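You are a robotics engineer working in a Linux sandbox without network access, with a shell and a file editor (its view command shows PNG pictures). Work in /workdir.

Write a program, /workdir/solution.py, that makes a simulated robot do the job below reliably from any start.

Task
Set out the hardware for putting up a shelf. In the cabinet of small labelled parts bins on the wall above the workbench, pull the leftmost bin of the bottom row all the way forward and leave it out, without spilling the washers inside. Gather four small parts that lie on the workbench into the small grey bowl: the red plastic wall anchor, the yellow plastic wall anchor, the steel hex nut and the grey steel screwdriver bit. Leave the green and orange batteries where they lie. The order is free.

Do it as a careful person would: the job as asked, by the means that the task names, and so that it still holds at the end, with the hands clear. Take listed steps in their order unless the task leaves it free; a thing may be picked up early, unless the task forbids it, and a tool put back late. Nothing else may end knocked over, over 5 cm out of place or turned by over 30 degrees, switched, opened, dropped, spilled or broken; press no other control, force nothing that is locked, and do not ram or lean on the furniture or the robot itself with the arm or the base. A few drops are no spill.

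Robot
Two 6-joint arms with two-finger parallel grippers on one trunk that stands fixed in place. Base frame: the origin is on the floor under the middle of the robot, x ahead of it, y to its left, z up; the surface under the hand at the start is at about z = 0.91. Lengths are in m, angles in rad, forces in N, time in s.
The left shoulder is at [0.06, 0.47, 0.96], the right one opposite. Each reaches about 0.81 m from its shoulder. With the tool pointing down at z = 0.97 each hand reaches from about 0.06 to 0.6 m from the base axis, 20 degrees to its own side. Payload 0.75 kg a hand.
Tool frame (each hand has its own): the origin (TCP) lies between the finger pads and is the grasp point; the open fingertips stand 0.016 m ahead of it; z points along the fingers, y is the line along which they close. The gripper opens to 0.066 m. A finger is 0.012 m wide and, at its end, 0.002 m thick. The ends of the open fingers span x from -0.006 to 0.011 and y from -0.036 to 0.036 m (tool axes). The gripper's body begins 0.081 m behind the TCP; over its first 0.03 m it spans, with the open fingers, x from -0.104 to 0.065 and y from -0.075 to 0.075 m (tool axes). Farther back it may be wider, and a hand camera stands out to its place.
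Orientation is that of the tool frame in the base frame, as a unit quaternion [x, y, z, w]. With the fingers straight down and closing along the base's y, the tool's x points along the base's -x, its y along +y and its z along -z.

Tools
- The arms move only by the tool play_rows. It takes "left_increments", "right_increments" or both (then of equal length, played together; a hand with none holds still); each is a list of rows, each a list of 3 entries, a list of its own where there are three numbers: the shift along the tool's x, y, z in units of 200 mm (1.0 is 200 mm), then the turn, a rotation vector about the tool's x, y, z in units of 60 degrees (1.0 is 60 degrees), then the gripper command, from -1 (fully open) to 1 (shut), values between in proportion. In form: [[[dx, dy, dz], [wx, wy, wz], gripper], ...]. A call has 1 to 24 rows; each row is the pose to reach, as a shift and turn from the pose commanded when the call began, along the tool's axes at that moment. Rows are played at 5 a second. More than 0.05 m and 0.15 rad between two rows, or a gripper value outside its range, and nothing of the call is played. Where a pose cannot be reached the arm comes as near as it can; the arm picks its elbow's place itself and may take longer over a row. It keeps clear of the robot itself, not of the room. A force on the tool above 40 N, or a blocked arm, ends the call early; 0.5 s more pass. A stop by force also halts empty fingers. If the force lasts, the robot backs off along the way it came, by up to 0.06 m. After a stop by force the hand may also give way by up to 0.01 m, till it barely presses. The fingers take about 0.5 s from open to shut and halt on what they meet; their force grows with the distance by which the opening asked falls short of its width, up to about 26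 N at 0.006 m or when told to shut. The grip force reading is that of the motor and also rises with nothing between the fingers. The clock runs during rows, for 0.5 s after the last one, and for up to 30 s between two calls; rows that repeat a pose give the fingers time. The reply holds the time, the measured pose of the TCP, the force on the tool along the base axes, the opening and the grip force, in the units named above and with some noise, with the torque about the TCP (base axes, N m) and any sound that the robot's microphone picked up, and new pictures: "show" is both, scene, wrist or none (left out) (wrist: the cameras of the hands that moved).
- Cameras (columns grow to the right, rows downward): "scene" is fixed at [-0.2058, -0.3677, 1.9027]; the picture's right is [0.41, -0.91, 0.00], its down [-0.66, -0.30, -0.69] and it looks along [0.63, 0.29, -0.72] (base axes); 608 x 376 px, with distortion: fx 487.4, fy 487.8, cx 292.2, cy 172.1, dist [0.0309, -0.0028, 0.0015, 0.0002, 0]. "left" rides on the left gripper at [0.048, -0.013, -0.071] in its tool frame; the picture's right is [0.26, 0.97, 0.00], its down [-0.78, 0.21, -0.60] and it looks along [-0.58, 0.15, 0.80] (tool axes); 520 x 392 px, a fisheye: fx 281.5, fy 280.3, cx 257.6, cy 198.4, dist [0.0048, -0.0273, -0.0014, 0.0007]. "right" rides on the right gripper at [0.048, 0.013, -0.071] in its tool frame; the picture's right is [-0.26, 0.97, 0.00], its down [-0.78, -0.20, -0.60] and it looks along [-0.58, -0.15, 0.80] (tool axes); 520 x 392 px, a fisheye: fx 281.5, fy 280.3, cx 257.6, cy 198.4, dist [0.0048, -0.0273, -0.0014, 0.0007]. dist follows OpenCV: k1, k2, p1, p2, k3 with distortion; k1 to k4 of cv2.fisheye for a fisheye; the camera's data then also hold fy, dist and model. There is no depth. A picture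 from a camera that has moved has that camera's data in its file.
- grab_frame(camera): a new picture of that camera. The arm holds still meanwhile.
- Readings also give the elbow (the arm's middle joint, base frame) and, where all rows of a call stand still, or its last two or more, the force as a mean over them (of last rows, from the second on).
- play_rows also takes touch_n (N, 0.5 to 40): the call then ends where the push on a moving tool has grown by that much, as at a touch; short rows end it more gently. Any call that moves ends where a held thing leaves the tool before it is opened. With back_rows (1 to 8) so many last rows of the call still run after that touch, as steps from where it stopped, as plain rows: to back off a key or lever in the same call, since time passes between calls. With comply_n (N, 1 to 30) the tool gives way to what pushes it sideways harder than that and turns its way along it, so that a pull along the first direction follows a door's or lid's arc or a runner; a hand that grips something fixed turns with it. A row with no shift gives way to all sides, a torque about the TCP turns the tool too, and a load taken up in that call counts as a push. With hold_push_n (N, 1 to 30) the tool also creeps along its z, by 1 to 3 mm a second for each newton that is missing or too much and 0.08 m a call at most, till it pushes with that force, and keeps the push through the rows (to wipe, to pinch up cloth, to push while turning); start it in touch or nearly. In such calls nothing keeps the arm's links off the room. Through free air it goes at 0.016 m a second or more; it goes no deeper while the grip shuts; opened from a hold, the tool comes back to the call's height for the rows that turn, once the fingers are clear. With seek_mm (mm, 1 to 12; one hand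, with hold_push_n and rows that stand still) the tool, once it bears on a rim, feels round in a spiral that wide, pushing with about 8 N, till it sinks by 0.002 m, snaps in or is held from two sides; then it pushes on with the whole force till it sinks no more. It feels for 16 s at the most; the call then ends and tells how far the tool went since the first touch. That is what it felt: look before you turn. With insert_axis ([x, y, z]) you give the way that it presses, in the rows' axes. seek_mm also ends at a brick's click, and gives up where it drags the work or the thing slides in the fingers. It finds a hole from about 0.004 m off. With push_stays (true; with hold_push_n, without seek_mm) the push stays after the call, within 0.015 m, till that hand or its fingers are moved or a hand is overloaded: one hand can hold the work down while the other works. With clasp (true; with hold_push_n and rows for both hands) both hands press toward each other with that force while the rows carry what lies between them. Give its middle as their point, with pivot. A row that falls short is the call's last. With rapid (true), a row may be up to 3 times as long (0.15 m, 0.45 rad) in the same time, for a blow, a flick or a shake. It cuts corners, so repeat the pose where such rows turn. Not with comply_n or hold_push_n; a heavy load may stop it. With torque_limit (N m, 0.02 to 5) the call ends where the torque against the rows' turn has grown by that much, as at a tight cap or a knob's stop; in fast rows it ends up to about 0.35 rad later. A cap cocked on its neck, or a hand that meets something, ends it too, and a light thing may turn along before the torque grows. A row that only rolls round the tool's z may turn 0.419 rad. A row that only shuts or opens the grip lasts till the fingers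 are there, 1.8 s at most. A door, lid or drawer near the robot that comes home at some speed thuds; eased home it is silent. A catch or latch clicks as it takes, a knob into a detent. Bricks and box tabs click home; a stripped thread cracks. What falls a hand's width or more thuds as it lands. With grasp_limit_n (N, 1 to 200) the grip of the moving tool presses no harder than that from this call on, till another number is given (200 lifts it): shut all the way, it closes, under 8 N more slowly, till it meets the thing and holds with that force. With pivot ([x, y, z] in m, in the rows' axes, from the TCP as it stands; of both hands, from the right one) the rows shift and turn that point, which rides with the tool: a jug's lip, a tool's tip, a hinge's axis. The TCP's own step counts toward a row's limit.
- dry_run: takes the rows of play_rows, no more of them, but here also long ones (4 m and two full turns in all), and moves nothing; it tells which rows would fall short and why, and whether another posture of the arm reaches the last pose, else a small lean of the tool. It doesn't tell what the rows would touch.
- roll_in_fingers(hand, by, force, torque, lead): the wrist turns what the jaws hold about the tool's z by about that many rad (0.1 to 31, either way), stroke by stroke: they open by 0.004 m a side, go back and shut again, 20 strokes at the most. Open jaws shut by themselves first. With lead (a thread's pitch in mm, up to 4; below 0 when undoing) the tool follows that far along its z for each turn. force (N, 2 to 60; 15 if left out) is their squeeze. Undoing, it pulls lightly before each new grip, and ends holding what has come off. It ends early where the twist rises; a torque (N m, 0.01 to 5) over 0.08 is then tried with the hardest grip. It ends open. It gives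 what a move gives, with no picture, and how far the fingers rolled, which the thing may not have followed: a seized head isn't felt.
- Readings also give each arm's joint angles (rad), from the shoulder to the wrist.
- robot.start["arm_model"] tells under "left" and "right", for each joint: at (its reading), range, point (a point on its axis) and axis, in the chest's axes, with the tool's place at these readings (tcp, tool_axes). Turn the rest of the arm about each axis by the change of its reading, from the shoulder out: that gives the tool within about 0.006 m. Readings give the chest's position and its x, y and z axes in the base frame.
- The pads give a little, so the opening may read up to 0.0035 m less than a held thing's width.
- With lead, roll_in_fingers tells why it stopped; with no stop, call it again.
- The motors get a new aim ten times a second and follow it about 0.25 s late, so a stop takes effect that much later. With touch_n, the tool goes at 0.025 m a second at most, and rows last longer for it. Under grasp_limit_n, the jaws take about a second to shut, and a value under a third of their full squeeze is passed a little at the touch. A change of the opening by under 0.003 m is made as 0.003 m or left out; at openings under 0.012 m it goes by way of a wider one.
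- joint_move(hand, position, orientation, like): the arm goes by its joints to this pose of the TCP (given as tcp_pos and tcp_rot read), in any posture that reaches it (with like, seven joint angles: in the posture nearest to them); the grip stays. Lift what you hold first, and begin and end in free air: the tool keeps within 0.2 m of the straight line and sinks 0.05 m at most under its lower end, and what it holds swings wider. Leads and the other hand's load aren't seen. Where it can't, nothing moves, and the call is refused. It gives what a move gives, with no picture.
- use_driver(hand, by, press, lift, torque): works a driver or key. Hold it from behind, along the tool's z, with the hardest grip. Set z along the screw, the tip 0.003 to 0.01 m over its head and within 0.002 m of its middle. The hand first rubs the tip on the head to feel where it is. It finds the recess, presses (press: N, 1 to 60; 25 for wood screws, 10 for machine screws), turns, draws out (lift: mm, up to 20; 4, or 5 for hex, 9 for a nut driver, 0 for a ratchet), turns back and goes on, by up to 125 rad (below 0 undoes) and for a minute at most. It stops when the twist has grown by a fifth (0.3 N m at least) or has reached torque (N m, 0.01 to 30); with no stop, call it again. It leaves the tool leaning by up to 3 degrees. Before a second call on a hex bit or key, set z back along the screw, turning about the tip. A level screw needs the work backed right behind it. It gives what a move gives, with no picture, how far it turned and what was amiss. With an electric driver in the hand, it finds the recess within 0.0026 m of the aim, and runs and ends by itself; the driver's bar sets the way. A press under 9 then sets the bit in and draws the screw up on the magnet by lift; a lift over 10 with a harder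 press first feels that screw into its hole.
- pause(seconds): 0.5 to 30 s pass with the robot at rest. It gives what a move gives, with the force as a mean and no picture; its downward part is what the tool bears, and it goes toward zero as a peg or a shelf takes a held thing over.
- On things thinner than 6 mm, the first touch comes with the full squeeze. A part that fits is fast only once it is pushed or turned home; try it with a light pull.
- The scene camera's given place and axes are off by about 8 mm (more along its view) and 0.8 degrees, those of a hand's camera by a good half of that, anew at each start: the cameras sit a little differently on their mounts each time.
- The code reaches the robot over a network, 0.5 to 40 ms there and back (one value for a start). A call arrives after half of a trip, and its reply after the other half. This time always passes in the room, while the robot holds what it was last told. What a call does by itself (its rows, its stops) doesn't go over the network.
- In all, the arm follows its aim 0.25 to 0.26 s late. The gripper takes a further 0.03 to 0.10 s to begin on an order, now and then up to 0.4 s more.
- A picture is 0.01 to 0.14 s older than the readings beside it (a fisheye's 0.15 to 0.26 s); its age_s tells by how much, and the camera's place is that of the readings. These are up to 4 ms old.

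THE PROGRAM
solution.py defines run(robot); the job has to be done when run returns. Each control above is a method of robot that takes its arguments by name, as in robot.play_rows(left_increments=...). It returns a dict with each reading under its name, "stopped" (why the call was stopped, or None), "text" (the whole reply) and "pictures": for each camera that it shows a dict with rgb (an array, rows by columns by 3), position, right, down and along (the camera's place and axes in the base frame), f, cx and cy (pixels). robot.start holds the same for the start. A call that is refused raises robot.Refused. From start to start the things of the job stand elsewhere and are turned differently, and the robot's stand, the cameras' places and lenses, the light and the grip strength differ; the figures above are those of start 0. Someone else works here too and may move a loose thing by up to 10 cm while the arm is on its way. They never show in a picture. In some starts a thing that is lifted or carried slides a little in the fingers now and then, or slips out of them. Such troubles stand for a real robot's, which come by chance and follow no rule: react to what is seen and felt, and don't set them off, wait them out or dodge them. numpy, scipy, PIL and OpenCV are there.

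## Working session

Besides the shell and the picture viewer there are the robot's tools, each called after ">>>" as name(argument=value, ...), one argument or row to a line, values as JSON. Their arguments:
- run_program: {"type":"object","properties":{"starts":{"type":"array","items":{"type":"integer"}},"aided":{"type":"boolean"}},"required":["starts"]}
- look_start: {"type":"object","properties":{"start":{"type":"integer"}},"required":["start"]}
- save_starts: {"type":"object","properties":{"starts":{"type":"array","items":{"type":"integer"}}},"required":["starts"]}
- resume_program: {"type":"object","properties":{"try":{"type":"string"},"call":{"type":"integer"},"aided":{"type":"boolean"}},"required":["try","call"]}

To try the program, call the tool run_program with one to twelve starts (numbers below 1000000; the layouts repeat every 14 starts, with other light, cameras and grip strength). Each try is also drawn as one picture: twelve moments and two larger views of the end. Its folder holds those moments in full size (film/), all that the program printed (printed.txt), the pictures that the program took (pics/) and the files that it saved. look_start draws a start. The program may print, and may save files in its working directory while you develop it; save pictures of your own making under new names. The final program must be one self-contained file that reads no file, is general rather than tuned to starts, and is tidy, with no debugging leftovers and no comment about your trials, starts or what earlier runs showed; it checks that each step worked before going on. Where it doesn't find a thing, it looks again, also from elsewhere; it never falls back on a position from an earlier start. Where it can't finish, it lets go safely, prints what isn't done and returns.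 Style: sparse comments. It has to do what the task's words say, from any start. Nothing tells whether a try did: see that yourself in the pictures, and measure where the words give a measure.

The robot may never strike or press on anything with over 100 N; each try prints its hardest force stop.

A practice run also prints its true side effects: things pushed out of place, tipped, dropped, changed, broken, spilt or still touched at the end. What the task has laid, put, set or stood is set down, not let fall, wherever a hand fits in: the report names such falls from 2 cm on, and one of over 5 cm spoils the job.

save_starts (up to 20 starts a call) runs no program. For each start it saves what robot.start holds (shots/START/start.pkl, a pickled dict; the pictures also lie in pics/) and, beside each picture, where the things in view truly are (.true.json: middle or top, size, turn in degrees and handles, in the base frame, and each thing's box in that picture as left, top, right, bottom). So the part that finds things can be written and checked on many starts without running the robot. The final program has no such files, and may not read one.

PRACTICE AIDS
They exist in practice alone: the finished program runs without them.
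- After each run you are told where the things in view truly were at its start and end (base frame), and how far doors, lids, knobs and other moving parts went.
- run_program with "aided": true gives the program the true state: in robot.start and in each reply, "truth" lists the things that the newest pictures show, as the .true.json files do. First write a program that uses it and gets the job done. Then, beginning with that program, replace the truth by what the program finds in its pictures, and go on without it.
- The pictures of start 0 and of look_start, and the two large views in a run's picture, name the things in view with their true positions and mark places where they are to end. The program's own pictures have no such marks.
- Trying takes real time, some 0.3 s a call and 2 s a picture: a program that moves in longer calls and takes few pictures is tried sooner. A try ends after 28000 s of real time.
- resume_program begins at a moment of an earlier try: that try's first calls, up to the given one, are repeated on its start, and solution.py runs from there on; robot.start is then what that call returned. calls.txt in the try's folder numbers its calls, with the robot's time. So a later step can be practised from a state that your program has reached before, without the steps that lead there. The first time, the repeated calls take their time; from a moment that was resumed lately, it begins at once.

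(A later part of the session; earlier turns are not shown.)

>>> run_program(
  starts=[1,3,6,13,17,9],
  aided=true,
)

```text
start 1: the program ran to its end; ended at 142 s after 109 calls; force stops 1, the hardest at 40 N; side effects: none; picture: runs/005_start1/film.png
truly, at the start (base frame, m): grommets drawer middle [0.826, -0.474, 1.146], slid to 0.0 (shut 0.0, open 0.09); wall anchor middle [0.319, 0.082, 0.914], turned -43.0 degrees; small bowl middle [0.312, -0.062, 0.937], turned -173.0 degrees; wall anchor middle [0.344, 0.297, 0.914], turned 47.0 degrees; hex nut middle [0.309, -0.239, 0.914], turned 97.0 degrees; driver bit middle [0.299, -0.3, 0.914], turned 49.0 degrees; dehydrator dial middle [0.528, 0.58, 1.12], turned to 0.0 degrees (shut 0.0, open 120.0); middle bracket screw head middle [0.38, -0.71, 0.97], turned to 0.0 degrees (shut 0.0, open 360.0); right bracket screw head middle [0.38, -0.77, 0.954], turned to 0.0 degrees (shut 0.0, open 360.0); empty can middle [0.635, -0.51, 0.975], turned 30.0 degrees; empty can middle [0.635, -0.42, 0.975], turned -110.0 degrees; AA battery middle [0.508, -0.231, 0.917], turned -16.0 degrees; AA battery middle [0.471, -0.18, 0.917], turned -66.0 degrees; top drying tray middle [0.642, 0.68, 1.029], slid to 0.0 (shut 0.0, open 0.2); recycling crate middle [0.68, -0.51, 0.97], turned -90.0 degrees; middle drying tray middle [0.642, 0.68, 0.967], slid to 0.0 (shut 0.0, open 0.2)
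truly, at the end (base frame, m): grommets drawer middle [0.811, -0.474, 1.146], slid to 0.0156 (shut 0.0, open 0.09); wall anchor middle [0.294, -0.062, 0.921], turned -64.0 degrees; small bowl middle [0.312, -0.062, 0.937], turned -173.0 degrees; wall anchor middle [0.299, -0.051, 0.925], turned 14.0 degrees; hex nut middle [0.313, -0.068, 0.921], turned 179.0 degrees; driver bit middle [0.314, -0.07, 0.928], turned 148.0 degrees; dehydrator dial middle [0.528, 0.58, 1.12], turned to 0.0 degrees (shut 0.0, open 120.0); left bracket screw head middle [0.38, -0.65, 0.97], turned to 0.0 degrees (shut 0.0, open 360.0); middle bracket screw head middle [0.38, -0.71, 0.97], turned to 0.0 degrees (shut 0.0, open 360.0); right bracket screw head middle [0.38, -0.77, 0.954], turned to 0.0 degrees (shut 0.0, open 360.0); empty can middle [0.635, -0.51, 0.975], turned 30.0 degrees; empty can middle [0.635, -0.42, 0.975], turned -110.0 degrees; AA battery middle [0.508, -0.231, 0.917], turned -16.0 degrees; AA battery middle [0.471, -0.18, 0.917], turned -66.0 degrees; top drying tray middle [0.642, 0.68, 1.029], slid to 0.0 (shut 0.0, open 0.2); recycling crate middle [0.68, -0.51, 0.97], turned -90.0 degrees
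truly, parts that move: grommets drawer slides from 0 (shut) to 90 (open) mm: 0 at the start, 0 to 15.6 on the way, 15.6 at the end; dehydrator dial turns from 0 (shut) to 120 (open) degrees: 0 at the start, 0 to 0 on the way, 0 at the end; middle bracket screw head turns from 0 (shut) to 360 (open) degrees: 0 at the start, 0 to 0 on the way, 0 at the end; right bracket screw head turns from 0 (shut) to 360 (open) degrees: 0 at the start, 0 to 0 on the way, 0 at the end; top drying tray slides from 0 (shut) to 200 (open) mm: 0 at the start, 0 to 0 on the way, 0 at the end; middle drying tray slides from 0 (shut) to 200 (open) mm: 0 at the start, 0 to 0 on the way, 0 at the end; test key slides from 0 (shut) to 2 (open) mm: -0 at the start, -0 to -0 on the way, -0 at the end; left bracket screw head turns from 0 (shut) to 360 (open) degrees: 0 at the start, 0 to 0 on the way, 0 at the end
0 t=124.3 [ 0.7402 -0.4811  1.1474] e [0. 0. 0.] [0. 0. 0.] F [-19.5, -0.6, -8.7] op 0.027 33.3 stopped in row 2 (right hand): the force on the tool passed its limit at 40 N (the readings are from after the
pull 0.0089 t=125.4 [ 0.7403 -0.4812  1.1473] e [ 0.  -0.1 -0.1] [-0.1 -0.2 -0.1] F [-21.0, 0.0, -10.3] op 0.027 33.0 stopped in row 3 (right hand): the force on the tool changed by as much as was asked; the commanded pose now l
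pull 0.0089 t=126.5 [ 0.7403 -0.4812  1.1473] e [ 0.  -0.1 -0.1] [-0.1 -0.2  0.1] F [-18.9, -0.3, -9.0] op 0.027 32.7 stopped in row 3 (right hand): the force on the tool changed by as much as was asked; the commanded pose now l
pull 0.0099 t=127.6 [ 0.7393 -0.481   1.1473] e [ 0.   0.1 -0.1] [0. 0. 0.] F [-25.9, 0.0, -12.7] op 0.027 33.0 stopped in row 3 (right hand): the force on the tool changed by as much as was asked; the commanded pose now l
pull 0.0096 t=128.7 [ 0.7396 -0.4811  1.1473] e [ 0.   0.  -0.1] [-0.1 -0.2  0.1] F [-5.4, -1.5, -1.7] op 0.027 33.2 stopped in row 3 (right hand): the force on the tool changed by as much as was asked; the commanded pose now l
pull 0.0106 t=129.7 [ 0.7386 -0.4809  1.1474] e [0.  0.2 0. ] [-0.   0.1 -0. ] F [-29.1, -0.4, -14.7] op 0.027 32.5 stopped in row 3 (right hand): the force on the tool changed by as much as was asked; the commanded pose now l
pull 0.0103 t=130.9 [ 0.7389 -0.4811  1.1472] e [ 0.   0.  -0.2] [-0.1 -0.3  0.1] F [-13.0, -0.2, -6.3] op 0.0274 32.9 stopped in row 3 (right hand): the force on the tool changed by as much as was asked; the commanded pose now l
pull 0.0119 t=132.1 [ 0.7373 -0.481   1.1473] e [ 0.   0.1 -0.1] [-0.   0.1 -0. ] F [-34.2, 0.8, -16.1] op 0.0274 33.2 stopped in row 3 (right hand): the force on the tool changed by as much as was asked; the commanded pose now l
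probe 0.0119 t=132.8 [ 0.7373 -0.481   1.1473] e [ 2.   0.1 -0.1] [-0.   0.1 -0. ] F [-1.6, -0.3, -0.6] op 0.0274 33.6 
probe 0.0117 t=133.5 [ 0.7375 -0.4813  1.1471] e [ 4.2 -0.2 -0.3] [-0.1 -0.3  0.1] F [30.9, -1.6, 16.7] op 0.0274 33.1 
probe 0.0141 t=134.2 [ 0.7351 -0.4813  1.1473] e [ 3.8 -0.2 -0.1] [-0.  -0.3  0. ] F [31.7, -1.1, 15.9] op 0.0274 32.7 
probe 0.0156 t=134.9 [ 0.7336 -0.4813  1.1472] e [ 4.3 -0.2 -0.2] [-0.1 -0.3 -0.1] F [31.8, -1.3, 15.6] op 0.0274 32.9 
ease t=135.7 [ 0.7333 -0.4812  1.1472] e [ 2.  -0.1 -0.2] [-0.  -0.2  0. ] F [-17.2, -0.6, -9.0] op 0.0274 33.3 
open t=137.0 [ 0.7331 -0.4812  1.1473] e [ 1.8 -0.1 -0.1] [0. 0. 0.] F [-3.3, 0.0, -2.8] op 0.0503 0.0

start 3: the program ran to its end; ended at 147 s after 104 calls; force stops 1, the hardest at 40 N; side effects: none; picture: runs/005_start3/film.png
truly, at the start (base frame, m): grommets drawer middle [0.826, -0.424, 1.146], slid to 0.0 (shut 0.0, open 0.09); wall anchor middle [0.465, 0.106, 0.914], turned 135.0 degrees; small bowl middle [0.396, -0.022, 0.937], turned -1.0 degrees; wall anchor middle [0.445, 0.338, 0.914], turned 23.0 degrees; hex nut middle [0.379, -0.237, 0.914], turned 32.0 degrees; driver bit middle [0.274, -0.028, 0.914], turned 159.0 degrees; dehydrator dial middle [0.528, 0.63, 1.12], turned to 0.0 degrees (shut 0.0, open 120.0); middle bracket screw head middle [0.38, -0.66, 0.97], turned to 0.0 degrees (shut 0.0, open 360.0); empty can middle [0.635, -0.46, 0.975], turned 30.0 degrees; empty can middle [0.635, -0.37, 0.975], turned -110.0 degrees; spare drill battery middle [0.495, 0.18, 0.934], turned -85.0 degrees; AA battery middle [0.508, -0.181, 0.917], turned -16.0 degrees; recycling crate middle [0.68, -0.46, 0.97], turned -90.0 degrees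; top drying tray middle [0.642, 0.73, 1.029], slid to 0.0 (shut 0.0, open 0.2)
truly, at the end (base frame, m): grommets drawer middle [0.736, -0.424, 1.146], slid to 0.09 (shut 0.0, open 0.09); wall anchor middle [0.378, -0.02, 0.925], turned 52.0 degrees; small bowl middle [0.396, -0.022, 0.937], turned -1.0 degrees; wall anchor middle [0.4, -0.032, 0.929], turned 34.0 degrees; hex nut middle [0.398, -0.032, 0.921], turned 110.0 degrees; driver bit middle [0.276, -0.029, 0.913], turned 159.0 degrees; left bracket screw head middle [0.38, -0.6, 0.97], turned to 0.0 degrees (shut 0.0, open 360.0); dehydrator dial middle [0.528, 0.63, 1.12], turned to 0.0 degrees (shut 0.0, open 120.0); middle bracket screw head middle [0.38, -0.66, 0.97], turned to 0.0 degrees (shut 0.0, open 360.0); empty can middle [0.635, -0.46, 0.975], turned 30.0 degrees; empty can middle [0.635, -0.37, 0.975], turned -110.0 degrees; spare drill battery middle [0.495, 0.181, 0.934], turned -86.0 degrees; AA battery middle [0.508, -0.181, 0.917], turned -16.0 degrees; recycling crate middle [0.68, -0.46, 0.97], turned -90.0 degrees; flat washer middle [0.739, -0.424, 1.134], turned 180.0 degrees; top drying tray middle [0.642, 0.73, 1.029], slid to 0.0 (shut 0.0, open 0.2)
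truly, parts that move: grommets drawer slides from 0 (shut) to 90 (open) mm: 0 at the start, 0 to 90 on the way, 90 at the end; dehydrator dial turns from 0 (shut) to 120 (open) degrees: 0 at the start, 0 to 0 on the way, 0 at the end; middle bracket screw head turns from 0 (shut) to 360 (open) degrees: 0 at the start, 0 to 0 on the way, 0 at the end; top drying tray slides from 0 (shut) to 200 (open) mm: 0 at the start, 0 to 0 on the way, 0 at the end; test key slides from 0 (shut) to 2 (open) mm: -0 at the start, -0 to -0 on the way, -0 at the end; left bracket screw head turns from 0 (shut) to 360 (open) degrees: 0 at the start, 0 to 0 on the way, 0 at the end; left bracket screw slides from 0 (shut) to 16 (open) mm: 0 at the start, 0 to 0 on the way, 0 at the end; middle bracket screw slides from 0 (shut) to 16 (open) mm: 0 at the start, 0 to 0 on the way, 0 at the end
8   0.6 -12. ] [0.2 1.6 0. ] F [-1.6, -0.5, -9.1] op 0.0066 33.3 
bowl 20 t=100.3 [ 0.3943 -0.021   1.0267] e [-1.7  1.   1.7] [ 0.3 -0.  -0.5] F [-17.1, 27.0, -11.6] op 0.0066 33.1 
in t=103.3 [ 0.3953 -0.0221  0.9523] e [-0.7 -0.1  0. ] [ 0.9  0.2 -0.5] F [-12.8, 19.9, -6.8] op 0.0066 33.3 stopped in row 5 (left hand): the force on the tool changed by as much as was asked; the commanded pose now li
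open t=104.7 [ 0.3952 -0.0224  0.9526] e [-0.8 -0.4  0.3] [ 0.6  0.2 -0.6] F [-11.3, 15.9, -4.7] op 0.0187 0.1 
 t=114.0 [ 0.6573 -0.4287  1.1691] e [ 0.3 -4.7 -2.9] [ 0.3  1.5 -0.3] F [-20.4, -2.8, -10.6] op 0.0659 0.1 
 t=116.0 [ 0.7157 -0.4217  1.145 ] e [ 4.  -2.4 -4.9] [ 0.3  1.6 -0.3] F [-25.4, -2.9, -10.8] op 0.0659 0.0 
at t=119.2 [ 0.7482 -0.4226  1.1452] e [ 3.1 -0.3 -6.4] [ 0.3  1.4 -0.5] F [-31.5, -2.3, -13.5] op 0.0499 0.1 
shut t=120.6 [ 0.7487 -0.4217  1.1449] e [ 3.6  0.6 -6.7] [ 0.3  1.3 -0.1] F [11.5, 2.2, 11.9] op 0.0261 33.2 
pull t=122.9 [ 0.7396 -0.4215  1.1449] e [ 10.5   1.2 -27.2] [0.2 3.3 0.1] F [34.0, 4.5, 12.3] op 0.0261 33.4 
pull 0.0429 t=128.3 [ 0.7058 -0.4211  1.1448] e [ 11.7   1.6 -27.3] [0.3 3.7 0.2] F [29.3, 4.3, 8.4] op 0.0261 32.9 
pull 0.0769 t=133.6 [ 0.6718 -0.4208  1.1448] e [ 12.7   1.9 -27.3] [0.2 3.9 0.2] F [26.4, 2.0, 6.5] op 0.0261 33.2 
pull 0.0915 t=136.7 [ 0.6572 -0.4206  1.1451] e [  0.    2.1 -27. ] [0.3 3.4 0.2] F [-4.9, -1.7, -8.3] op 0.0261 32.8 stopped in row 12 (right hand): the force on the tool changed by as much as was asked; the commanded pose now 
probe 0.0915 t=137.4 [ 0.6572 -0.4206  1.1451] e [  2.    2.1 -27. ] [0.3 3.4 0.2] F [9.5, 0.2, -0.5] op 0.0261 33.2 
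probe 0.0913 t=138.2 [ 0.6574 -0.4206  1.1449] e [  4.2   2.1 -27.2] [0.3 3.4 0.2] F [23.9, 3.2, 9.9] op 0.0261 32.8 
probe 0.0913 t=138.9 [ 0.6574 -0.4206  1.145 ] e [  6.2   2.1 -27.1] [0.3 3.1 0.2] F [32.4, 2.5, 12.5] op 0.0261 32.9 
RESYNC stopped in row 1 (right hand): the force on the tool passed its limit at 40 N (the readings are from after the stop); the commanded pose is now the measured one []
probe 0.0916 t=140.0 [ 0.6571 -0.4206  1.145 ] e [0. 0. 0.] [0. 0. 0.] F [-0.6, -1.5, -6.1] op 0.0261 32.7 stopped in row 1 (right hand): the force on the tool passed its limit at 40 N (the readings are from after the
ease t=140.8 [ 0.6573 -0.4205  1.1448] e [-1.8  0.1 -0.2] [-0.   0.3  0. ] F [-16.3, -1.0, -12.9] op 0.0261 32.7 
open t=142.1 [ 0.6574 -0.4208  1.146 ] e [-1.7 -0.2  1. ] [-0.   0.3  0. ] F [-12.8, -1.2, -7.0] op 0.0499 0.1

start 6: the program ran to its end; ended at 145 s after 108 calls; force stops 0; side effects: none; picture: runs/005_start6/film.png
truly, at the start (base frame, m): grommets drawer middle [0.826, -0.574, 1.146], slid to 0.0 (shut 0.0, open 0.09); wall anchor middle [0.402, 0.01, 0.914], turned -105.0 degrees; small bowl middle [0.364, -0.116, 0.937], turned -83.0 degrees; wall anchor middle [0.382, 0.101, 0.914], turned 137.0 degrees; hex nut middle [0.378, -0.43, 0.914], turned -85.0 degrees; driver bit middle [0.393, -0.218, 0.914], turned -99.0 degrees; dehydrator dial middle [0.528, 0.48, 1.12], turned to 0.0 degrees (shut 0.0, open 120.0); left bracket screw head middle [0.38, -0.75, 0.97], turned to 0.0 degrees (shut 0.0, open 360.0); AA battery middle [0.508, -0.331, 0.917], turned -16.0 degrees; top drying tray middle [0.642, 0.58, 1.029], slid to 0.0 (shut 0.0, open 0.2); empty can middle [0.635, -0.52, 0.975], turned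 -110.0 degrees; empty can middle [0.635, -0.61, 0.975], turned 30.0 degrees; middle drying tray middle [0.642, 0.58, 0.967], slid to 0.0 (shut 0.0, open 0.2); food dehydrator middle [0.685, 0.58, 1.01], turned -90.0 degrees; bottom drying tray middle [0.642, 0.58, 0.905], slid to 0.0 (shut 0.0, open 0.2); AA battery middle [0.543, -0.192, 0.917], turned 43.0 degrees
truly, at the end (base frame, m): grommets drawer middle [0.736, -0.574, 1.146], slid to 0.09 (shut 0.0, open 0.09); wall anchor middle [0.369, -0.142, 0.921], turned 36.0 degrees; small bowl middle [0.351, -0.151, 0.937], turned -86.0 degrees; wall anchor middle [0.382, -0.154, 0.926], turned -3.0 degrees; hex nut middle [0.344, -0.171, 0.921], turned -12.0 degrees; driver bit middle [0.354, -0.165, 0.928], turned -105.0 degrees; dehydrator dial middle [0.528, 0.48, 1.12], turned to 0.0 degrees (shut 0.0, open 120.0); AA battery middle [0.508, -0.331, 0.917], turned -16.0 degrees; left bracket screw head middle [0.38, -0.75, 0.97], turned to 0.0 degrees (shut 0.0, open 360.0); AA battery middle [0.471, -0.28, 0.917], turned -66.0 degrees; top drying tray middle [0.642, 0.58, 1.029], slid to 0.0 (shut 0.0, open 0.2); empty can middle [0.635, -0.52, 0.975], turned -110.0 degrees; AA battery middle [0.519, -0.241, 0.917], turned 147.0 degrees; middle drying tray middle [0.642, 0.58, 0.967], slid to 0.0 (shut 0.0, open 0.2); middle bracket screw head middle [0.38, -0.81, 0.97], turned to 0.0 degrees (shut 0.0, open 360.0); empty can middle [0.635, -0.61, 0.975], turned 30.0 degrees
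truly, parts that move: grommets drawer slides from 0 (shut) to 90 (open) mm: 0 at the start, 0 to 90 on the way, 90 at the end; dehydrator dial turns from 0 (shut) to 120 (open) degrees: 0 at the start, 0 to 0 on the way, 0 at the end; left bracket screw head turns from 0 (shut) to 360 (open) degrees: 0 at the start, 0 to 0 on the way, 0 at the end; top drying tray slides from 0 (shut) to 200 (open) mm: 0 at the start, 0 to 0 on the way, 0 at the end; middle drying tray slides from 0 (shut) to 200 (open) mm: 0 at the start, 0 to 0 on the way, 0 at the end; bottom drying tray slides from 0 (shut) to 200 (open) mm: 0 at the start, 0 to 0 on the way, 0 at the end; test key slides from 0 (shut) to 2 (open) mm: -0 at the start, -0 to -0 on the way, -0 at the end; left bracket screw slides from 0 (shut) to 16 (open) mm: 0 at the start, 0 to 0 on the way, 0 at the end
 by as much as was asked; the commanded pose now li
shut t=90.8 [0.3854 0.0965 0.9276] e [ 13.4 -10.8  -0.1] [-6.4 -3.5  0.6] F [5.7, -6.3, 3.0] op 0.0083 19.9 
lift t=92.3 [0.3777 0.1064 1.0075] e [  5.7  -0.9 -17.5] [-5.2 -2.2  0.5] F [-1.7, 0.6, -8.5] op 0.0083 20.3 
bowl 50 t=95.3 [ 0.356  -0.1753  1.055 ] e [10.   3.7 30. ] [-5.9 -3.7  0.5] F [-12.0, 27.8, -7.0] op 0.0083 20.1 
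MOVED bowl [0.351, -0.151, 0.937]
bowl 44 t=96.4 [ 0.3615 -0.1535  1.0281] e [10.5 -2.5  3.1] [-4.6 -2.9  0.6] F [11.2, -25.9, 1.6] op 0.0083 19.7 
in t=99.9 [ 0.3648 -0.1602  0.977 ] e [13.8 -9.2 36. ] [-6.6 -3.8  0.4] F [1.7, -6.1, 6.6] op 0.0081 20.2 
open t=101.7 [ 0.3649 -0.1605  0.9768] e [13.9 -9.5 35.8] [-6.8 -3.9  0.5] F [4.6, -11.6, 2.4] op 0.0201 0.0 
 t=111.8 [ 0.6588 -0.5705  1.1613] e [  1.8   3.5 -10.7] [-0.1  1.4  0.2] F [-18.2, 5.7, -8.6] op 0.066 0.0 
 t=113.8 [ 0.7099 -0.5758  1.1477] e [ -0.3   1.7 -10. ] [ 0.2  1.3 -0. ] F [-23.6, 5.0, -10.5] op 0.066 0.0 
at t=117.4 [ 0.7498 -0.5744  1.1465] e [  0.9   1.2 -11.9] [ 0.1  1.1 -0.1] F [-24.4, 5.1, -8.8] op 0.05 0.1 
shut t=118.8 [ 0.7501 -0.576   1.1477] e [  1.2  -0.4 -10.7] [-0.1  0.9 -0.2] F [-10.0, 0.1, 0.9] op 0.0274 19.9 
pull t=121.1 [ 0.741  -0.576   1.1479] e [  8.3  -1.3 -31.3] [ 0.2  3.  -0.4] F [32.1, -9.4, 11.8] op 0.0274 19.7 
pull 0.0440 t=126.5 [ 0.7061 -0.5759  1.1482] e [  8.4  -1.2 -31. ] [ 0.2  3.1 -0.4] F [27.6, -7.3, 10.0] op 0.0274 20.3 
pull 0.0790 t=131.8 [ 0.6711 -0.5757  1.1483] e [  8.4  -1.  -30.9] [ 0.4  3.4 -0.5] F [24.3, -7.3, 8.0] op 0.0274 19.5 
pull 0.0901 t=134.4 [ 0.66   -0.5756  1.1487] e [  0.   -0.9 -30.5] [ 0.3  2.9 -0.3] F [-5.8, 2.8, -6.9] op 0.0274 20.2 stopped in row 10 (right hand): the force on the tool changed by as much as was asked; the commanded pose now 
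probe 0.0901 t=135.1 [ 0.66   -0.5756  1.1487] e [  2.   -0.9 -30.5] [ 0.3  2.9 -0.3] F [7.9, -0.4, -0.3] op 0.0274 19.9 
probe 0.0901 t=135.8 [ 0.66   -0.5756  1.1486] e [  4.   -0.9 -30.6] [ 0.3  2.9 -0.3] F [13.9, -1.1, 2.5] op 0.0274 20.0 
probe 0.0901 t=136.6 [ 0.66   -0.5757  1.1485] e [  6.   -1.  -30.7] [ 0.3  2.6 -0.3] F [31.0, -6.0, 11.1] op 0.0274 19.9 
probe 0.0903 t=137.4 [ 0.6598 -0.5757  1.1485] e [  7.8  -1.  -30.7] [ 0.3  2.4 -0.3] F [36.9, -7.7, 12.6] op 0.0274 20.0 
ease t=138.1 [ 0.6597 -0.5757  1.1486] e [  5.7  -1.  -30.6] [ 0.3  2.4 -0.3] F [24.3, -4.7, 5.1] op 0.0274 19.9 
open t=140.3 [ 0.6597 -0.5755  1.1485] e [  5.7  -0.8 -30.7] [ 0.3  2.5 -0.3] F [-3.6, 2.3, -2.8] op 0.0504 0.0

start 13: the program ran to its end; ended at 140 s after 106 calls; force stops 1, the hardest at 40 N; side effects: none; picture: runs/005_start13/film.png
truly, at the start (base frame, m): grommets drawer middle [0.826, -0.574, 1.146], slid to 0.0 (shut 0.0, open 0.09); wall anchor middle [0.372, -0.007, 0.914], turned -94.0 degrees; small bowl middle [0.376, -0.16, 0.937], turned 167.0 degrees; wall anchor middle [0.353, 0.219, 0.914], turned -55.0 degrees; hex nut middle [0.357, -0.287, 0.914], turned 117.0 degrees; driver bit middle [0.411, -0.269, 0.914], turned 138.0 degrees; dehydrator dial middle [0.528, 0.48, 1.12], turned to 0.0 degrees (shut 0.0, open 120.0); left bracket screw head middle [0.38, -0.75, 0.97], turned to 0.0 degrees (shut 0.0, open 360.0); AA battery middle [0.471, -0.28, 0.917], turned -66.0 degrees; top drying tray middle [0.642, 0.58, 1.029], slid to 0.0 (shut 0.0, open 0.2); empty can middle [0.635, -0.52, 0.975], turned -110.0 degrees; AA battery middle [0.519, -0.241, 0.917], turned 147.0 degrees; middle drying tray middle [0.642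, 0.58, 0.967], slid to 0.0 (shut 0.0, open 0.2); empty can middle [0.635, -0.61, 0.975], turned 30.0 degrees; food dehydrator middle [0.685, 0.58, 1.01], turned -90.0 degrees; bottom drying tray middle [0.642, 0.58, 0.905], slid to 0.0 (shut 0.0, open 0.2)
truly, at the end (base frame, m): grommets drawer middle [0.736, -0.574, 1.146], slid to 0.09 (shut 0.0, open 0.09); wall anchor middle [0.386, -0.203, 0.928], turned -159.0 degrees; small bowl middle [0.375, -0.187, 0.937], turned 161.0 degrees; wall anchor middle [0.375, -0.197, 0.93], turned 134.0 degrees; hex nut middle [0.379, -0.184, 0.921], turned 164.0 degrees; driver bit middle [0.38, -0.181, 0.928], turned 130.0 degrees; dehydrator dial middle [0.528, 0.48, 1.12], turned to 0.0 degrees (shut 0.0, open 120.0); left bracket screw head middle [0.38, -0.75, 0.97], turned to 0.0 degrees (shut 0.0, open 360.0); AA battery middle [0.508, -0.331, 0.917], turned -16.0 degrees; AA battery middle [0.471, -0.28, 0.917], turned -66.0 degrees; empty can middle [0.635, -0.52, 0.975], turned -110.0 degrees; top drying tray middle [0.642, 0.58, 1.029], slid to 0.0 (shut 0.0, open 0.2); AA battery middle [0.519, -0.241, 0.917], turned 147.0 degrees; empty can middle [0.635, -0.61, 0.975], turned 30.0 degrees; middle drying tray middle [0.642, 0.58, 0.967], slid to 0.0 (shut 0.0, open 0.2); food dehydrator middle [0.685, 0.58, 1.01], turned -90.0 degrees
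truly, parts that move: grommets drawer slides from 0 (shut) to 90 (open) mm: 0 at the start, 0 to 90 on the way, 90 at the end; dehydrator dial turns from 0 (shut) to 120 (open) degrees: 0 at the start, 0 to 0 on the way, 0 at the end; left bracket screw head turns from 0 (shut) to 360 (open) degrees: 0 at the start, 0 to 0 on the way, 0 at the end; top drying tray slides from 0 (shut) to 200 (open) mm: 0 at the start, 0 to 0 on the way, 0 at the end; middle drying tray slides from 0 (shut) to 200 (open) mm: 0 at the start, 0 to 0 on the way, 0 at the end; bottom drying tray slides from 0 (shut) to 200 (open) mm: 0 at the start, 0 to 0 on the way, 0 at the end; test key slides from 0 (shut) to 2 (open) mm: -0 at the start, -0 to -0 on the way, -0 at the end; workbench top drawer slides from 0 (shut) to 420 (open) mm: 0 at the start, 0 to 0 on the way, 0 at the end
127] e [ -1.4   3.  -12.3] [ 0.4  1.  -0.3] F [-1.1, 0.4, -9.6] op 0.0074 26.1 
bowl 56 t=94.3 [ 0.3763 -0.183   1.0273] e [1.3 4.  2.3] [ 0.2 -0.4  0.3] F [-14.6, 30.7, -7.2] op 0.0074 26.1 
in t=96.9 [ 0.3755 -0.1839  0.9668] e [0.5 3.1 0. ] [0.5 0.2 0.3] F [-10.3, 18.1, -6.0] op 0.0074 26.0 stopped in row 3 (left hand): the force on the tool changed by as much as was asked; the commanded pose now li
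open t=98.2 [ 0.3748 -0.1843  0.9697] e [-0.2  2.7  2.9] [ 0.5 -0.1 -0.2] F [-9.5, 19.5, -4.8] op 0.0195 0.1 
 t=108.0 [ 0.6593 -0.575   1.1673] e [ 2.3 -1.  -4.7] [0.  1.3 0. ] F [-17.1, 6.4, -7.2] op 0.066 0.1 
 t=109.9 [ 0.7107 -0.5741  1.1456] e [ 1.  -1.1 -6.1] [0.  1.2 0. ] F [-22.6, 4.8, -9.3] op 0.066 0.1 
at t=113.1 [ 0.7488 -0.5734  1.1455] e [ 2.6 -1.  -7.2] [ 0.3  1.2 -0.1] F [-25.9, 5.4, -11.3] op 0.0499 0.0 
shut t=114.4 [ 0.7486 -0.5763  1.146 ] e [ 2.4 -3.9 -6.7] [-0.2  1.3 -0.4] F [-24.3, 4.7, -3.9] op 0.0273 25.7 
pull t=116.8 [ 0.7397 -0.5765  1.146 ] e [  9.5  -5.  -27.4] [ 0.4  2.9 -0.3] F [33.1, -7.7, 12.8] op 0.0273 25.9 
pull 0.0429 t=122.1 [ 0.7057 -0.5767  1.1466] e [ 10.5  -5.2 -26.8] [ 0.6  2.9 -0.3] F [27.9, -6.8, 8.8] op 0.0273 25.7 
pull 0.0768 t=127.4 [ 0.6718 -0.5766  1.1467] e [ 11.6  -5.1 -26.7] [ 0.6  3.1 -0.2] F [23.7, -6.6, 6.6] op 0.0273 25.9 
pull 0.0894 t=130.1 [ 0.6592 -0.5766  1.1472] e [  0.   -5.1 -26.2] [ 0.8  2.6 -0.2] F [-5.4, 3.7, -1.9] op 0.0273 25.5 stopped in row 11 (right hand): the force on the tool changed by as much as was asked; the commanded pose now 
probe 0.0894 t=130.8 [ 0.6592 -0.5767  1.1471] e [  2.   -5.2 -26.3] [ 0.8  2.6 -0.2] F [8.8, -1.1, -0.1] op 0.0273 26.1 
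probe 0.0892 t=131.5 [ 0.6594 -0.5768  1.1469] e [  4.2  -5.3 -26.5] [ 0.8  2.5 -0.3] F [23.0, -4.2, 9.4] op 0.0273 25.3 
probe 0.0893 t=132.2 [ 0.6593 -0.5768  1.1469] e [  6.1  -5.3 -26.5] [ 0.9  2.4 -0.3] F [30.6, -6.2, 11.9] op 0.0273 25.0 
RESYNC stopped in row 1 (right hand): the force on the tool passed its limit at 40 N (the readings are from after the stop); the commanded pose is now the measured one []
probe 0.0896 t=133.2 [ 0.659  -0.5767  1.1471] e [0. 0. 0.] [0. 0. 0.] F [0.2, 1.4, -0.2] op 0.0273 25.5 stopped in row 1 (right hand): the force on the tool passed its limit at 40 N (the readings are from after the
ease t=133.9 [ 0.6592 -0.5767  1.147 ] e [-1.8  0.  -0.1] [0. 0. 0.] F [-11.6, 3.7, -4.9] op 0.0273 24.7 
open t=135.2 [ 0.6591 -0.5765  1.1475] e [-1.9  0.2  0.4] [0.  0.2 0.2] F [-10.8, 3.4, -7.4] op 0.0502 0.0

start 17: the program ran to its end; ended at 147 s after 104 calls; force stops 0; side effects: none; picture: runs/005_start17/film.png
truly, at the start (base frame, m): grommets drawer middle [0.826, -0.424, 1.146], slid to 0.0 (shut 0.0, open 0.09); wall anchor middle [0.465, 0.106, 0.914], turned 135.0 degrees; small bowl middle [0.396, -0.022, 0.937], turned -1.0 degrees; wall anchor middle [0.445, 0.338, 0.914], turned 23.0 degrees; hex nut middle [0.379, -0.237, 0.914], turned 32.0 degrees; driver bit middle [0.274, -0.028, 0.914], turned 159.0 degrees; dehydrator dial middle [0.528, 0.63, 1.12], turned to 0.0 degrees (shut 0.0, open 120.0); empty can middle [0.635, -0.46, 0.975], turned 30.0 degrees; empty can middle [0.635, -0.37, 0.975], turned -110.0 degrees; spare drill battery middle [0.495, 0.18, 0.934], turned -85.0 degrees; AA battery middle [0.508, -0.181, 0.917], turned -16.0 degrees; recycling crate middle [0.68, -0.46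, 0.97], turned -90.0 degrees; top drying tray middle [0.642, 0.73, 1.029], slid to 0.0 (shut 0.0, open 0.2)
truly, at the end (base frame, m): grommets drawer middle [0.736, -0.424, 1.146], slid to 0.09 (shut 0.0, open 0.09); wall anchor middle [0.418, -0.035, 0.921], turned 61.0 degrees; small bowl middle [0.396, -0.022, 0.937], turned -1.0 degrees; wall anchor middle [0.386, -0.021, 0.926], turned 46.0 degrees; hex nut middle [0.399, -0.031, 0.921], turned 109.0 degrees; driver bit middle [0.414, -0.024, 0.927], turned 147.0 degrees; dehydrator dial middle [0.528, 0.63, 1.12], turned to 0.0 degrees (shut 0.0, open 120.0); right bracket screw head middle [0.38, -0.72, 0.954], turned to 0.0 degrees (shut 0.0, open 360.0); empty can middle [0.635, -0.46, 0.975], turned 30.0 degrees; empty can middle [0.635, -0.37, 0.975], turned -110.0 degrees; flat washer middle [0.709, -0.424, 1.134], turned -180.0 degrees; spare drill battery middle [0.495, 0.181, 0.934], turned -86.0 degrees; AA battery middle [0.508, -0.181, 0.917], turned -16.0 degrees; recycling crate middle [0.68, -0.46, 0.97], turned -90.0 degrees; flat washer middle [0.739, -0.424, 1.134], turned 180.0 degrees; AA battery middle [0.471, -0.13, 0.917], turned -66.0 degrees
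truly, parts that move: grommets drawer slides from 0 (shut) to 90 (open) mm: 0 at the start, 0 to 90 on the way, 90 at the end; dehydrator dial turns from 0 (shut) to 120 (open) degrees: 0 at the start, 0 to 0 on the way, 0 at the end; top drying tray slides from 0 (shut) to 200 (open) mm: 0 at the start, 0 to 0 on the way, 0 at the end; test key slides from 0 (shut) to 2 (open) mm: -0 at the start, -0 to -0 on the way, -0 at the end; left bracket screw head turns from 0 (shut) to 360 (open) degrees: 0 at the start, 0 to 0 on the way, 0 at the end; left bracket screw slides from 0 (shut) to 16 (open) mm: 0 at the start, 0 to 0 on the way, 0 at the end; middle bracket screw head turns from 0 (shut) to 360 (open) degrees: 0 at the start, 0 to 0 on the way, 0 at the end; middle bracket screw slides from 0 (shut) to 16 (open) mm: 0 at the start, 0 to 0 on the way, 0 at the end
3, 1.6] op 0.0338 0.5 stopped in row 15 (left hand): the force on the tool changed by as much as was asked; the commanded pose now l
shut t=95.6 [0.4452 0.3377 0.9284] e [-0.2 -0.5  0.4] [-0.6 -0.   0. ] F [-5.0, 0.4, -0.2] op 0.0074 25.2 
lift t=97.2 [0.4446 0.3372 1.013 ] e [ -0.8  -1.  -12. ] [0.  1.5 0. ] F [-1.8, 0.2, -10.0] op 0.0074 25.1 
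bowl 20 t=100.6 [ 0.3955 -0.0199  1.0281] e [-0.5  2.1  3.1] [ 0.4 -0.1 -0.1] F [-14.9, 26.2, -11.3] op 0.0074 25.0 
in t=103.8 [ 0.3965 -0.0222  0.9472] e [ 0.5 -0.2  0. ] [ 0.7  0.1 -0.2] F [-0.7, 1.2, 0.3] op 0.0074 25.3 stopped in row 5 (left hand): the force on the tool changed by as much as was asked; the commanded pose now li
open t=105.1 [ 0.3964 -0.0221  0.9471] e [ 0.4 -0.1 -0.1] [ 0.7  0.1 -0.2] F [8.4, -10.8, 4.5] op 0.0195 0.0 
 t=114.4 [ 0.6562 -0.4221  1.174 ] e [-0.8  1.9  2. ] [-0.   1.   0.3] F [-19.6, -3.8, -10.0] op 0.066 0.0 
 t=116.6 [ 0.7107 -0.4231  1.1432] e [-2.1  2.8 -1.8] [-0.1  1.2  0.4] F [-21.0, -1.4, -7.5] op 0.066 0.0 
at t=119.9 [ 0.7487 -0.4228  1.1462] e [-0.7  4.2 -1.6] [0.1 1.1 0.3] F [-31.8, -2.7, -13.9] op 0.0499 0.1 
shut t=121.3 [ 0.7484 -0.4217  1.146 ] e [-1.   5.3 -1.8] [0.1 1.2 0.5] F [-30.4, -1.7, -6.3] op 0.0267 25.3 
pull t=123.7 [ 0.7424 -0.4217  1.1462] e [  8.9   5.7 -22.2] [0.  3.  0.5] F [33.8, 4.0, 13.4] op 0.0267 25.3 
pull 0.0421 t=129.0 [ 0.7063 -0.4211  1.1461] e [  7.8   6.3 -22.3] [0.  2.9 0.5] F [28.7, 3.9, 10.0] op 0.0267 25.4 
pull 0.0762 t=134.3 [ 0.6722 -0.4207  1.1462] e [  8.7   6.7 -22.2] [-0.1  3.1  0.4] F [25.4, 4.1, 7.0] op 0.0267 25.2 
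pull 0.0904 t=137.4 [ 0.658  -0.4207  1.1462] e [  0.    6.7 -22.2] [0.1 2.7 0.6] F [-0.6, 0.1, -0.8] op 0.0267 25.3 stopped in row 13 (right hand): the force on the tool changed by as much as was asked; the commanded pose now 
probe 0.0904 t=138.2 [ 0.658  -0.4207  1.1462] e [  2.    6.7 -22.2] [0.1 2.7 0.6] F [0.8, -1.0, 1.0] op 0.0267 24.9 
probe 0.0901 t=138.9 [ 0.6583 -0.4208  1.146 ] e [  4.3   6.6 -22.4] [0.1 2.5 0.6] F [24.3, 2.2, 11.4] op 0.0267 24.8 
probe 0.0904 t=139.7 [ 0.658  -0.4208  1.1461] e [  6.    6.6 -22.3] [0.1 2.1 0.6] F [34.8, 4.1, 13.1] op 0.0267 25.5 
probe 0.0906 t=140.4 [ 0.6578 -0.4207  1.1462] e [  7.8   6.7 -22.2] [0.1 2.1 0.6] F [37.8, 2.1, 12.7] op 0.0267 25.2 
ease t=141.2 [ 0.6577 -0.4207  1.1462] e [  5.7   6.7 -22.2] [0.1 2.1 0.6] F [25.2, 1.8, 4.0] op 0.0267 24.8 
open t=142.5 [ 0.6554 -0.4211  1.142 ] e [  3.4   6.3 -26.4] [-0.   3.3  0.6] F [14.8, 2.8, 5.9] op 0.0499 0.1

start 9: the program ran to its end; ended at 143 s after 109 calls; force stops 0; side effects: none; picture: runs/005_start9/film.png
truly, at the start (base frame, m): grommets drawer middle [0.826, -0.474, 1.146], slid to 0.0 (shut 0.0, open 0.09); wall anchor middle [0.279, 0.046, 0.914], turned -48.0 degrees; small bowl middle [0.386, -0.022, 0.937], turned -22.0 degrees; wall anchor middle [0.273, 0.236, 0.914], turned 48.0 degrees; hex nut middle [0.281, -0.345, 0.914], turned 122.0 degrees; driver bit middle [0.429, -0.267, 0.914], turned 53.0 degrees; dehydrator dial middle [0.528, 0.58, 1.12], turned to 0.0 degrees (shut 0.0, open 120.0); middle bracket screw head middle [0.38, -0.71, 0.97], turned to 0.0 degrees (shut 0.0, open 360.0); empty can middle [0.635, -0.51, 0.975], turned 30.0 degrees; empty can middle [0.635, -0.42, 0.975], turned -110.0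 degrees; AA battery middle [0.508, -0.231, 0.917], turned -16.0 degrees; AA battery middle [0.471, -0.18, 0.917], turned -66.0 degrees; top drying tray middle [0.642, 0.68, 1.029], slid to 0.0 (shut 0.0, open 0.2); recycling crate middle [0.68, -0.51, 0.97], turned -90.0 degrees; middle drying tray middle [0.642, 0.68, 0.967], slid to 0.0 (shut 0.0, open 0.2)
truly, at the end (base frame, m): grommets drawer middle [0.81, -0.474, 1.146], slid to 0.0165 (shut 0.0, open 0.09); wall anchor middle [0.391, -0.027, 0.929], turned 33.0 degrees; small bowl middle [0.386, -0.022, 0.937], turned -22.0 degrees; wall anchor middle [0.392, -0.024, 0.936], turned 36.0 degrees; hex nut middle [0.389, -0.021, 0.921], turned 174.0 degrees; driver bit middle [0.431, -0.264, 0.913], turned 49.0 degrees; dehydrator dial middle [0.528, 0.58, 1.12], turned to 0.0 degrees (shut 0.0, open 120.0); left bracket screw head middle [0.38, -0.65, 0.97], turned to 0.0 degrees (shut 0.0, open 360.0); middle bracket screw head middle [0.38, -0.71, 0.97], turned to 0.0 degrees (shut 0.0, open 360.0); empty can middle [0.635, -0.51, 0.975], turned 30.0 degrees; empty can middle [0.635, -0.42, 0.975], turned -110.0 degrees; AA battery middle [0.508, -0.231, 0.917], turned -16.0 degrees; AA battery middle [0.471, -0.18, 0.917], turned -66.0 degrees; top drying tray middle [0.642, 0.68, 1.029], slid to 0.0 (shut 0.0, open 0.2); recycling crate middle [0.68, -0.51, 0.97], turned -90.0 degrees; middle drying tray middle [0.642, 0.68, 0.967], slid to 0.0 (shut 0.0, open 0.2)
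truly, parts that move: grommets drawer slides from 0 (shut) to 90 (open) mm: 0 at the start, 0 to 16.5 on the way, 16.5 at the end; dehydrator dial turns from 0 (shut) to 120 (open) degrees: 0 at the start, 0 to 0 on the way, 0 at the end; middle bracket screw head turns from 0 (shut) to 360 (open) degrees: 0 at the start, 0 to 0 on the way, 0 at the end; top drying tray slides from 0 (shut) to 200 (open) mm: 0 at the start, 0 to 0 on the way, 0 at the end; middle drying tray slides from 0 (shut) to 200 (open) mm: 0 at the start, 0 to 0 on the way, 0 at the end; test key slides from 0 (shut) to 2 (open) mm: -0 at the start, -0 to -0 on the way, -0 at the end; left bracket screw head turns from 0 (shut) to 360 (open) degrees: 0 at the start, 0 to 0 on the way, 0 at the end; left bracket screw slides from 0 (shut) to 16 (open) mm: 0 at the start, 0 to 0 on the way, 0 at the end
 [ 0.   2.9 -0. ] F [28.8, -0.2, 15.7] op 0.0275 27.4 stopped in row 2 (right hand): the force on the tool changed by as much as was asked; the commanded pose now l
pull 0.0095 t=127.1 [ 0.7409 -0.4735  1.1488] e [  0.    1.9 -23.7] [ 0.   3.6 -0. ] F [-24.5, 2.0, -14.2] op 0.0273 27.9 stopped in row 1 (right hand): the force on the tool changed by as much as was asked; the commanded pose now l
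pull 0.0093 t=127.8 [ 0.7411 -0.4735  1.1487] e [  0.    1.9 -23.8] [ 0.   3.4 -0. ] F [18.8, 0.5, 10.3] op 0.0273 28.3 stopped in row 1 (right hand): the force on the tool changed by as much as was asked; the commanded pose now l
pull 0.0107 t=128.8 [ 0.7397 -0.4737  1.1489] e [  0.    1.7 -23.6] [0.1 3.6 0.2] F [-33.9, 0.9, -19.0] op 0.0273 28.0 stopped in row 3 (right hand): the force on the tool changed by as much as was asked; the commanded pose now l
pull 0.0105 t=129.7 [ 0.7399 -0.4738  1.1488] e [  0.    1.6 -23.7] [ 0.   3.4 -0. ] F [15.7, -1.0, 8.8] op 0.0273 28.5 stopped in row 2 (right hand): the force on the tool changed by as much as was asked; the commanded pose now l
pull 0.0103 t=130.7 [ 0.7401 -0.4738  1.1487] e [  0.    1.6 -23.8] [0.1 3.2 0.2] F [-13.8, 0.4, -8.2] op 0.0273 28.2 stopped in row 2 (right hand): the force on the tool changed by as much as was asked; the commanded pose now l
pull 0.0109 t=131.7 [ 0.7395 -0.4737  1.1488] e [  0.    1.7 -23.7] [-0.   3.2  0.1] F [-22.4, 0.3, -12.6] op 0.0273 28.2 stopped in row 2 (right hand): the force on the tool changed by as much as was asked; the commanded pose now l
pull 0.0114 t=132.9 [ 0.739  -0.4736  1.1484] e [  0.    1.8 -24.1] [ 0.   3.2 -0. ] F [-20.6, -2.0, -11.1] op 0.0273 28.8 stopped in row 3 (right hand): the force on the tool changed by as much as was asked; the commanded pose now l
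probe 0.0111 t=133.6 [ 0.7393 -0.4737  1.1483] e [  2.3   1.7 -24.2] [ 0.   3.1 -0. ] F [30.2, 1.5, 16.4] op 0.0273 28.3 
probe 0.0122 t=134.4 [ 0.7382 -0.4737  1.1484] e [  3.2   1.7 -24.1] [-0.   3.1  0.1] F [31.7, -3.0, 17.2] op 0.0273 28.0 
probe 0.0144 t=135.1 [ 0.736  -0.4738  1.1483] e [  3.    1.6 -24.2] [-0.   3.1  0.1] F [30.3, 0.7, 16.4] op 0.0273 27.8 
probe 0.0167 t=135.9 [ 0.7337 -0.4737  1.1484] e [  2.7   1.7 -24.1] [-0.   3.1  0.1] F [30.8, 0.8, 15.9] op 0.0273 27.9 
ease t=136.6 [ 0.7334 -0.4736  1.1485] e [  0.4   1.8 -24. ] [-0.   3.1  0.1] F [-15.6, 0.7, -10.5] op 0.0273 27.7 
open t=138.4 [ 0.7337 -0.4733  1.1481] e [  0.7   2.1 -24.4] [0.1 3.2 0.1] F [18.2, 0.9, 9.4] op 0.0505 0.0
```

```bash
cd /workdir; for s in 3 9; do echo "# $s"; grep -A4 "== driver" runs/005_start$s/printed.txt | cut -c1-150; done; echo; grep -h -E "^(touch|MOVED|RESYNC)" runs/005_start{1,13,17}/printed.txt | cut -c1-135; echo '# 6'; grep -A14 "== wall" runs/005_start6/printed.txt | head -22| cut -c1-150
```

```text
# 3
== driver bit [ 0.274 -0.028  0.914]
low t=39.5 [ 0.274  -0.0288  0.9555] e [ 0.  -0.8 -4.5] [-1.8  0.3 -0.2] F [7.1, 18.3, 2.9] op 0.0339 0.1 
touch t=44.2 [ 0.2741 -0.0298  0.9301] e [ 0.1 -2.6  0. ] [-1.  -0.2 -0.2] F [-5.4, -11.7, -2.0] op 0.0339 0.1 stopped in row 14 (right hand): the for
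shut t=45.6 [ 0.2742 -0.0293  0.9302] e [ 0.2 -2.1  0.1] [-0.7 -0.2 -0.2] F [-4.0, -8.7, -2.2] op 0.0 25.7 
lift t=47.2 [ 0.2747 -0.0266  1.0233] e [ 0.7  0.6 -1.7] [-1.3  0.1 -0.2] F [-8.1, -17.3, -8.0] op 0.0 25.8 
# 9
== driver bit [ 0.429 -0.267  0.914]
low t=41.5 [ 0.4293 -0.2665  0.9717] e [ 0.3  0.5 11.7] [-0.3 -0.4  0.2] F [4.3, 1.2, 6.5] op 0.034 0.1 
touch t=46.7 [ 0.4287 -0.2666  0.9266] e [0.  0.9 0. ] [-0.3 -0.1  0.2] F [-4.8, -1.0, -2.8] op 0.034 0.1 stopped in row 15 (right hand): the force on
shut t=48.1 [ 0.4279 -0.2676  0.9302] e [-0.8 -0.1  3.6] [-0.2  0.1  0. ] F [-12.8, -6.5, -1.8] op 0.0 22.0 
lift t=49.6 [ 0.4293 -0.2673  1.0125] e [  0.6   0.2 -12.5] [-1.2  1.8 -0.1] F [-0.8, -1.4, -10.6] op 0.0 21.7 

touch t=21.6 [ 0.3099 -0.2391  0.9279] e [1.4 0.6 0. ] [ 0.1 -0.7  0. ] F [-1.8, -1.1, -2.1] op 0.034 0.3 stopped in row 11 (right hand
touch t=44.8 [ 0.2998 -0.2996  0.9272] e [1.6 0.8 0. ] [-0.  -0.7  0.3] F [-3.7, -1.2, -2.7] op 0.0344 2.0 stopped in row 13 (right han
touch t=71.9 [0.3199 0.0825 0.9263] e [2.4 1.5 0. ] [ 0.6  0.1 -0.1] F [1.0, -1.2, -1.5] op 0.034 0.1 stopped in row 10 (left hand): th
touch t=94.1 [0.3449 0.2972 0.927 ] e [ 1.7  0.2 15. ] [ 0.1 -0.1 -0.1] F [1.1, -0.6, 9.6] op 0.0337 0.1 
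RESYNC stopped in row 2 (right hand): the force on the tool passed its limit at 40 N (the readings are from after the stop); the comman
touch t=20.8 [ 0.3569 -0.2868  0.9269] e [0.8 0.2 0. ] [-0.2 -0.2  0.1] F [-3.7, -2.7, -3.3] op 0.0341 0.2 stopped in row 12 (right han
touch t=40.7 [ 0.4115 -0.2696  0.9268] e [ 1.6 -1.   0. ] [-0.1 -0.3  0. ] F [-0.4, -2.0, 1.0] op 0.0341 0.2 stopped in row 13 (right h
RESYNC  ['left hand out of reach, approached as far as the arm can: row 12 (row 12: the arm is stretched; short by 0.016 m and 0.035 ra
RESYNC  ['left hand out of reach, approached as far as the arm can: row 1 (row 1: the arm is stretched; short by 0.004 m and 0.052 rad)
touch t=62.7 [ 0.3723 -0.008   0.9279] e [-1.2  1.2  0. ] [ 1.   0.4 -0.4] F [18.2, -27.5, 9.4] op 0.0335 0.1 stopped in row 2 (left ha
RESYNC  ['left hand out of reach, approached as far as the arm can: row 2 (row 2: the arm is stretched; short by 0.008 m and 0.0 rad)']
MOVED bowl [0.375, -0.187, 0.937]
touch t=87.8 [0.3521 0.2189 0.9271] e [0.8 0.6 0. ] [-0.9 -0.6 -0.3] F [-3.4, 3.1, -3.6] op 0.0344 1.0 stopped in row 15 (left hand): t
RESYNC stopped in row 1 (right hand): the force on the tool passed its limit at 40 N (the readings are from after the stop); the comman
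touch t=22.2 [ 0.3791 -0.2382  0.9257] e [ 1.9 -1.1  0. ] [-0.2 -0.4  0.1] F [-4.0, -4.4, -1.2] op 0.0341 0.1 stopped in row 13 (right 
touch t=44.8 [ 0.2742 -0.0288  0.9255] e [ 0.2 -1.3  0. ] [-1.  -0.1 -0.2] F [-5.6, -13.9, -4.7] op 0.0341 0.0 stopped in row 15 (right
RESYNC  ['left hand out of reach, approached as far as the arm can: row 11 (row 11: the arm is stretched; short by 0.026 m and 0.052 ra
touch t=70.0 [0.465  0.1039 0.9289] e [-1.9 -0.9  0. ] [ 0.1  0.  -0.5] F [-0.8, -0.3, -0.5] op 0.0341 0.5 stopped in row 5 (left hand)
RESYNC  ['left hand out of reach, approached as far as the arm can: row 5 (row 5: the arm is stretched; short by 0.005 m and 0.0 rad)']
touch t=94.2 [0.4471 0.3372 0.928 ] e [ 1.7 -1.   0. ] [-0.7 -0.5 -0.2] F [4.5, -0.3, 1.6] op 0.0338 0.5 stopped in row 15 (left hand):
# 6
== wall anchor [0.402 0.01  0.914]
RESYNC  ['left hand out of reach, approached as far as the arm can: row 12 (row 12: the arm is stretched; short by 0.021 m and 0.035 rad)']
RESYNC  ['left hand out of reach, approached as far as the arm can: row 1 (row 1: the arm is stretched; short by 0.012 m and 0.087 rad)']
low t=65.4 [0.401  0.0113 0.9581] e [-1.   1.3 -1.9] [ 0.1  0.1 -0.1] F [-4.8, 7.7, -0.4] op 0.034 0.0 
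touch t=67.7 [0.4022 0.0095 0.9257] e [-0.8  0.8  0. ] [ 1.1  0.8 -0.1] F [13.6, -18.4, 8.3] op 0.0341 0.1 stopped in row 2 (left hand): the force on 
shut t=69.1 [0.4049 0.0106 0.9254] e [ 1.9  1.9 -0.3] [0.9 0.3 0.2] F [15.2, -18.5, 9.1] op 0.0063 20.0 
RESYNC  ['left hand out of reach, approached as far as the arm can: row 2 (row 2: the arm is stretched; short by 0.022 m and 0.0 rad)']
lift t=70.1 [0.4046 0.0099 0.9454] e [0. 0. 0.] [0. 0. 0.] F [6.0, -7.6, 1.1] op 0.0063 20.8 
bowl 36 t=72.5 [ 0.3646 -0.1163  1.0055] e [  0.6  -0.3 -19.5] [1.9 0.8 0.5] F [14.0, -25.6, 5.3] op 0.0063 20.3 
MOVED bowl [0.351, -0.159, 0.951]
bowl 46 t=73.7 [ 0.3498 -0.1575  1.0264] e [-1.2  1.5  1.4] [ 0.6  0.  -0.2] F [0.9, -1.1, 2.5] op 0.0063 20.2 
MOVED bowl [0.346, -0.179, 0.951]
in t=76.6 [ 0.3585 -0.1596  1.0201] e [ 7.5 -0.6  0. ] [-5.3 -2.9  0.4] F [4.5, -8.5, 3.1] op 0.0063 19.7 stopped in row 4 (left hand): the force on t
open t=78.8 [ 0.3586 -0.1599  1.0205] e [ 7.6 -0.9  0.4] [-5.5 -3.   0.4] F [3.9, -8.6, 2.8] op 0.0183 0.1 
== wall anchor [0.382 0.101 0.914]
low t=86.9 [0.392  0.0947 0.9509] e [10.  -6.3 -9.1] [-6.4 -3.4  0.9] F [4.0, -2.4, 7.6] op 0.0338 0.1 
touch t=89.4 [0.3855 0.0964 0.9277] e [ 13.5 -10.9   0. ] [-6.3 -3.4  0.6] F [2.0, -2.9, 2.9] op 0.0344 1.7 stopped in row 3 (left hand): the force on
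shut t=90.8 [0.3854 0.0965 0.9276] e [ 13.4 -10.8  -0.1] [-6.4 -3.5  0.6] F [5.7, -6.3, 3.0] op 0.0083 19.9 
lift t=92.3 [0.3777 0.1064 1.0075] e [  5.7  -0.9 -17.5] [-5.2 -2.2  0.5] F [-1.7, 0.6, -8.5] op 0.0083 20.3 
bowl 50 t=95.3 [ 0.356  -0.1753  1.055 ] e [10.   3.7 30. ] [-5.9 -3.7  0.5] F [-12.0, 27.8, -7.0] op 0.0083 20.1 
MOVED bowl [0.351, -0.151, 0.937]
bowl 44 t=96.4 [ 0.3615 -0.1535  1.0281] e [10.5 -2.5  3.1] [-4.6 -2.9  0.6] F [11.2, -25.9, 1.6] op 0.0083 19.7 
```

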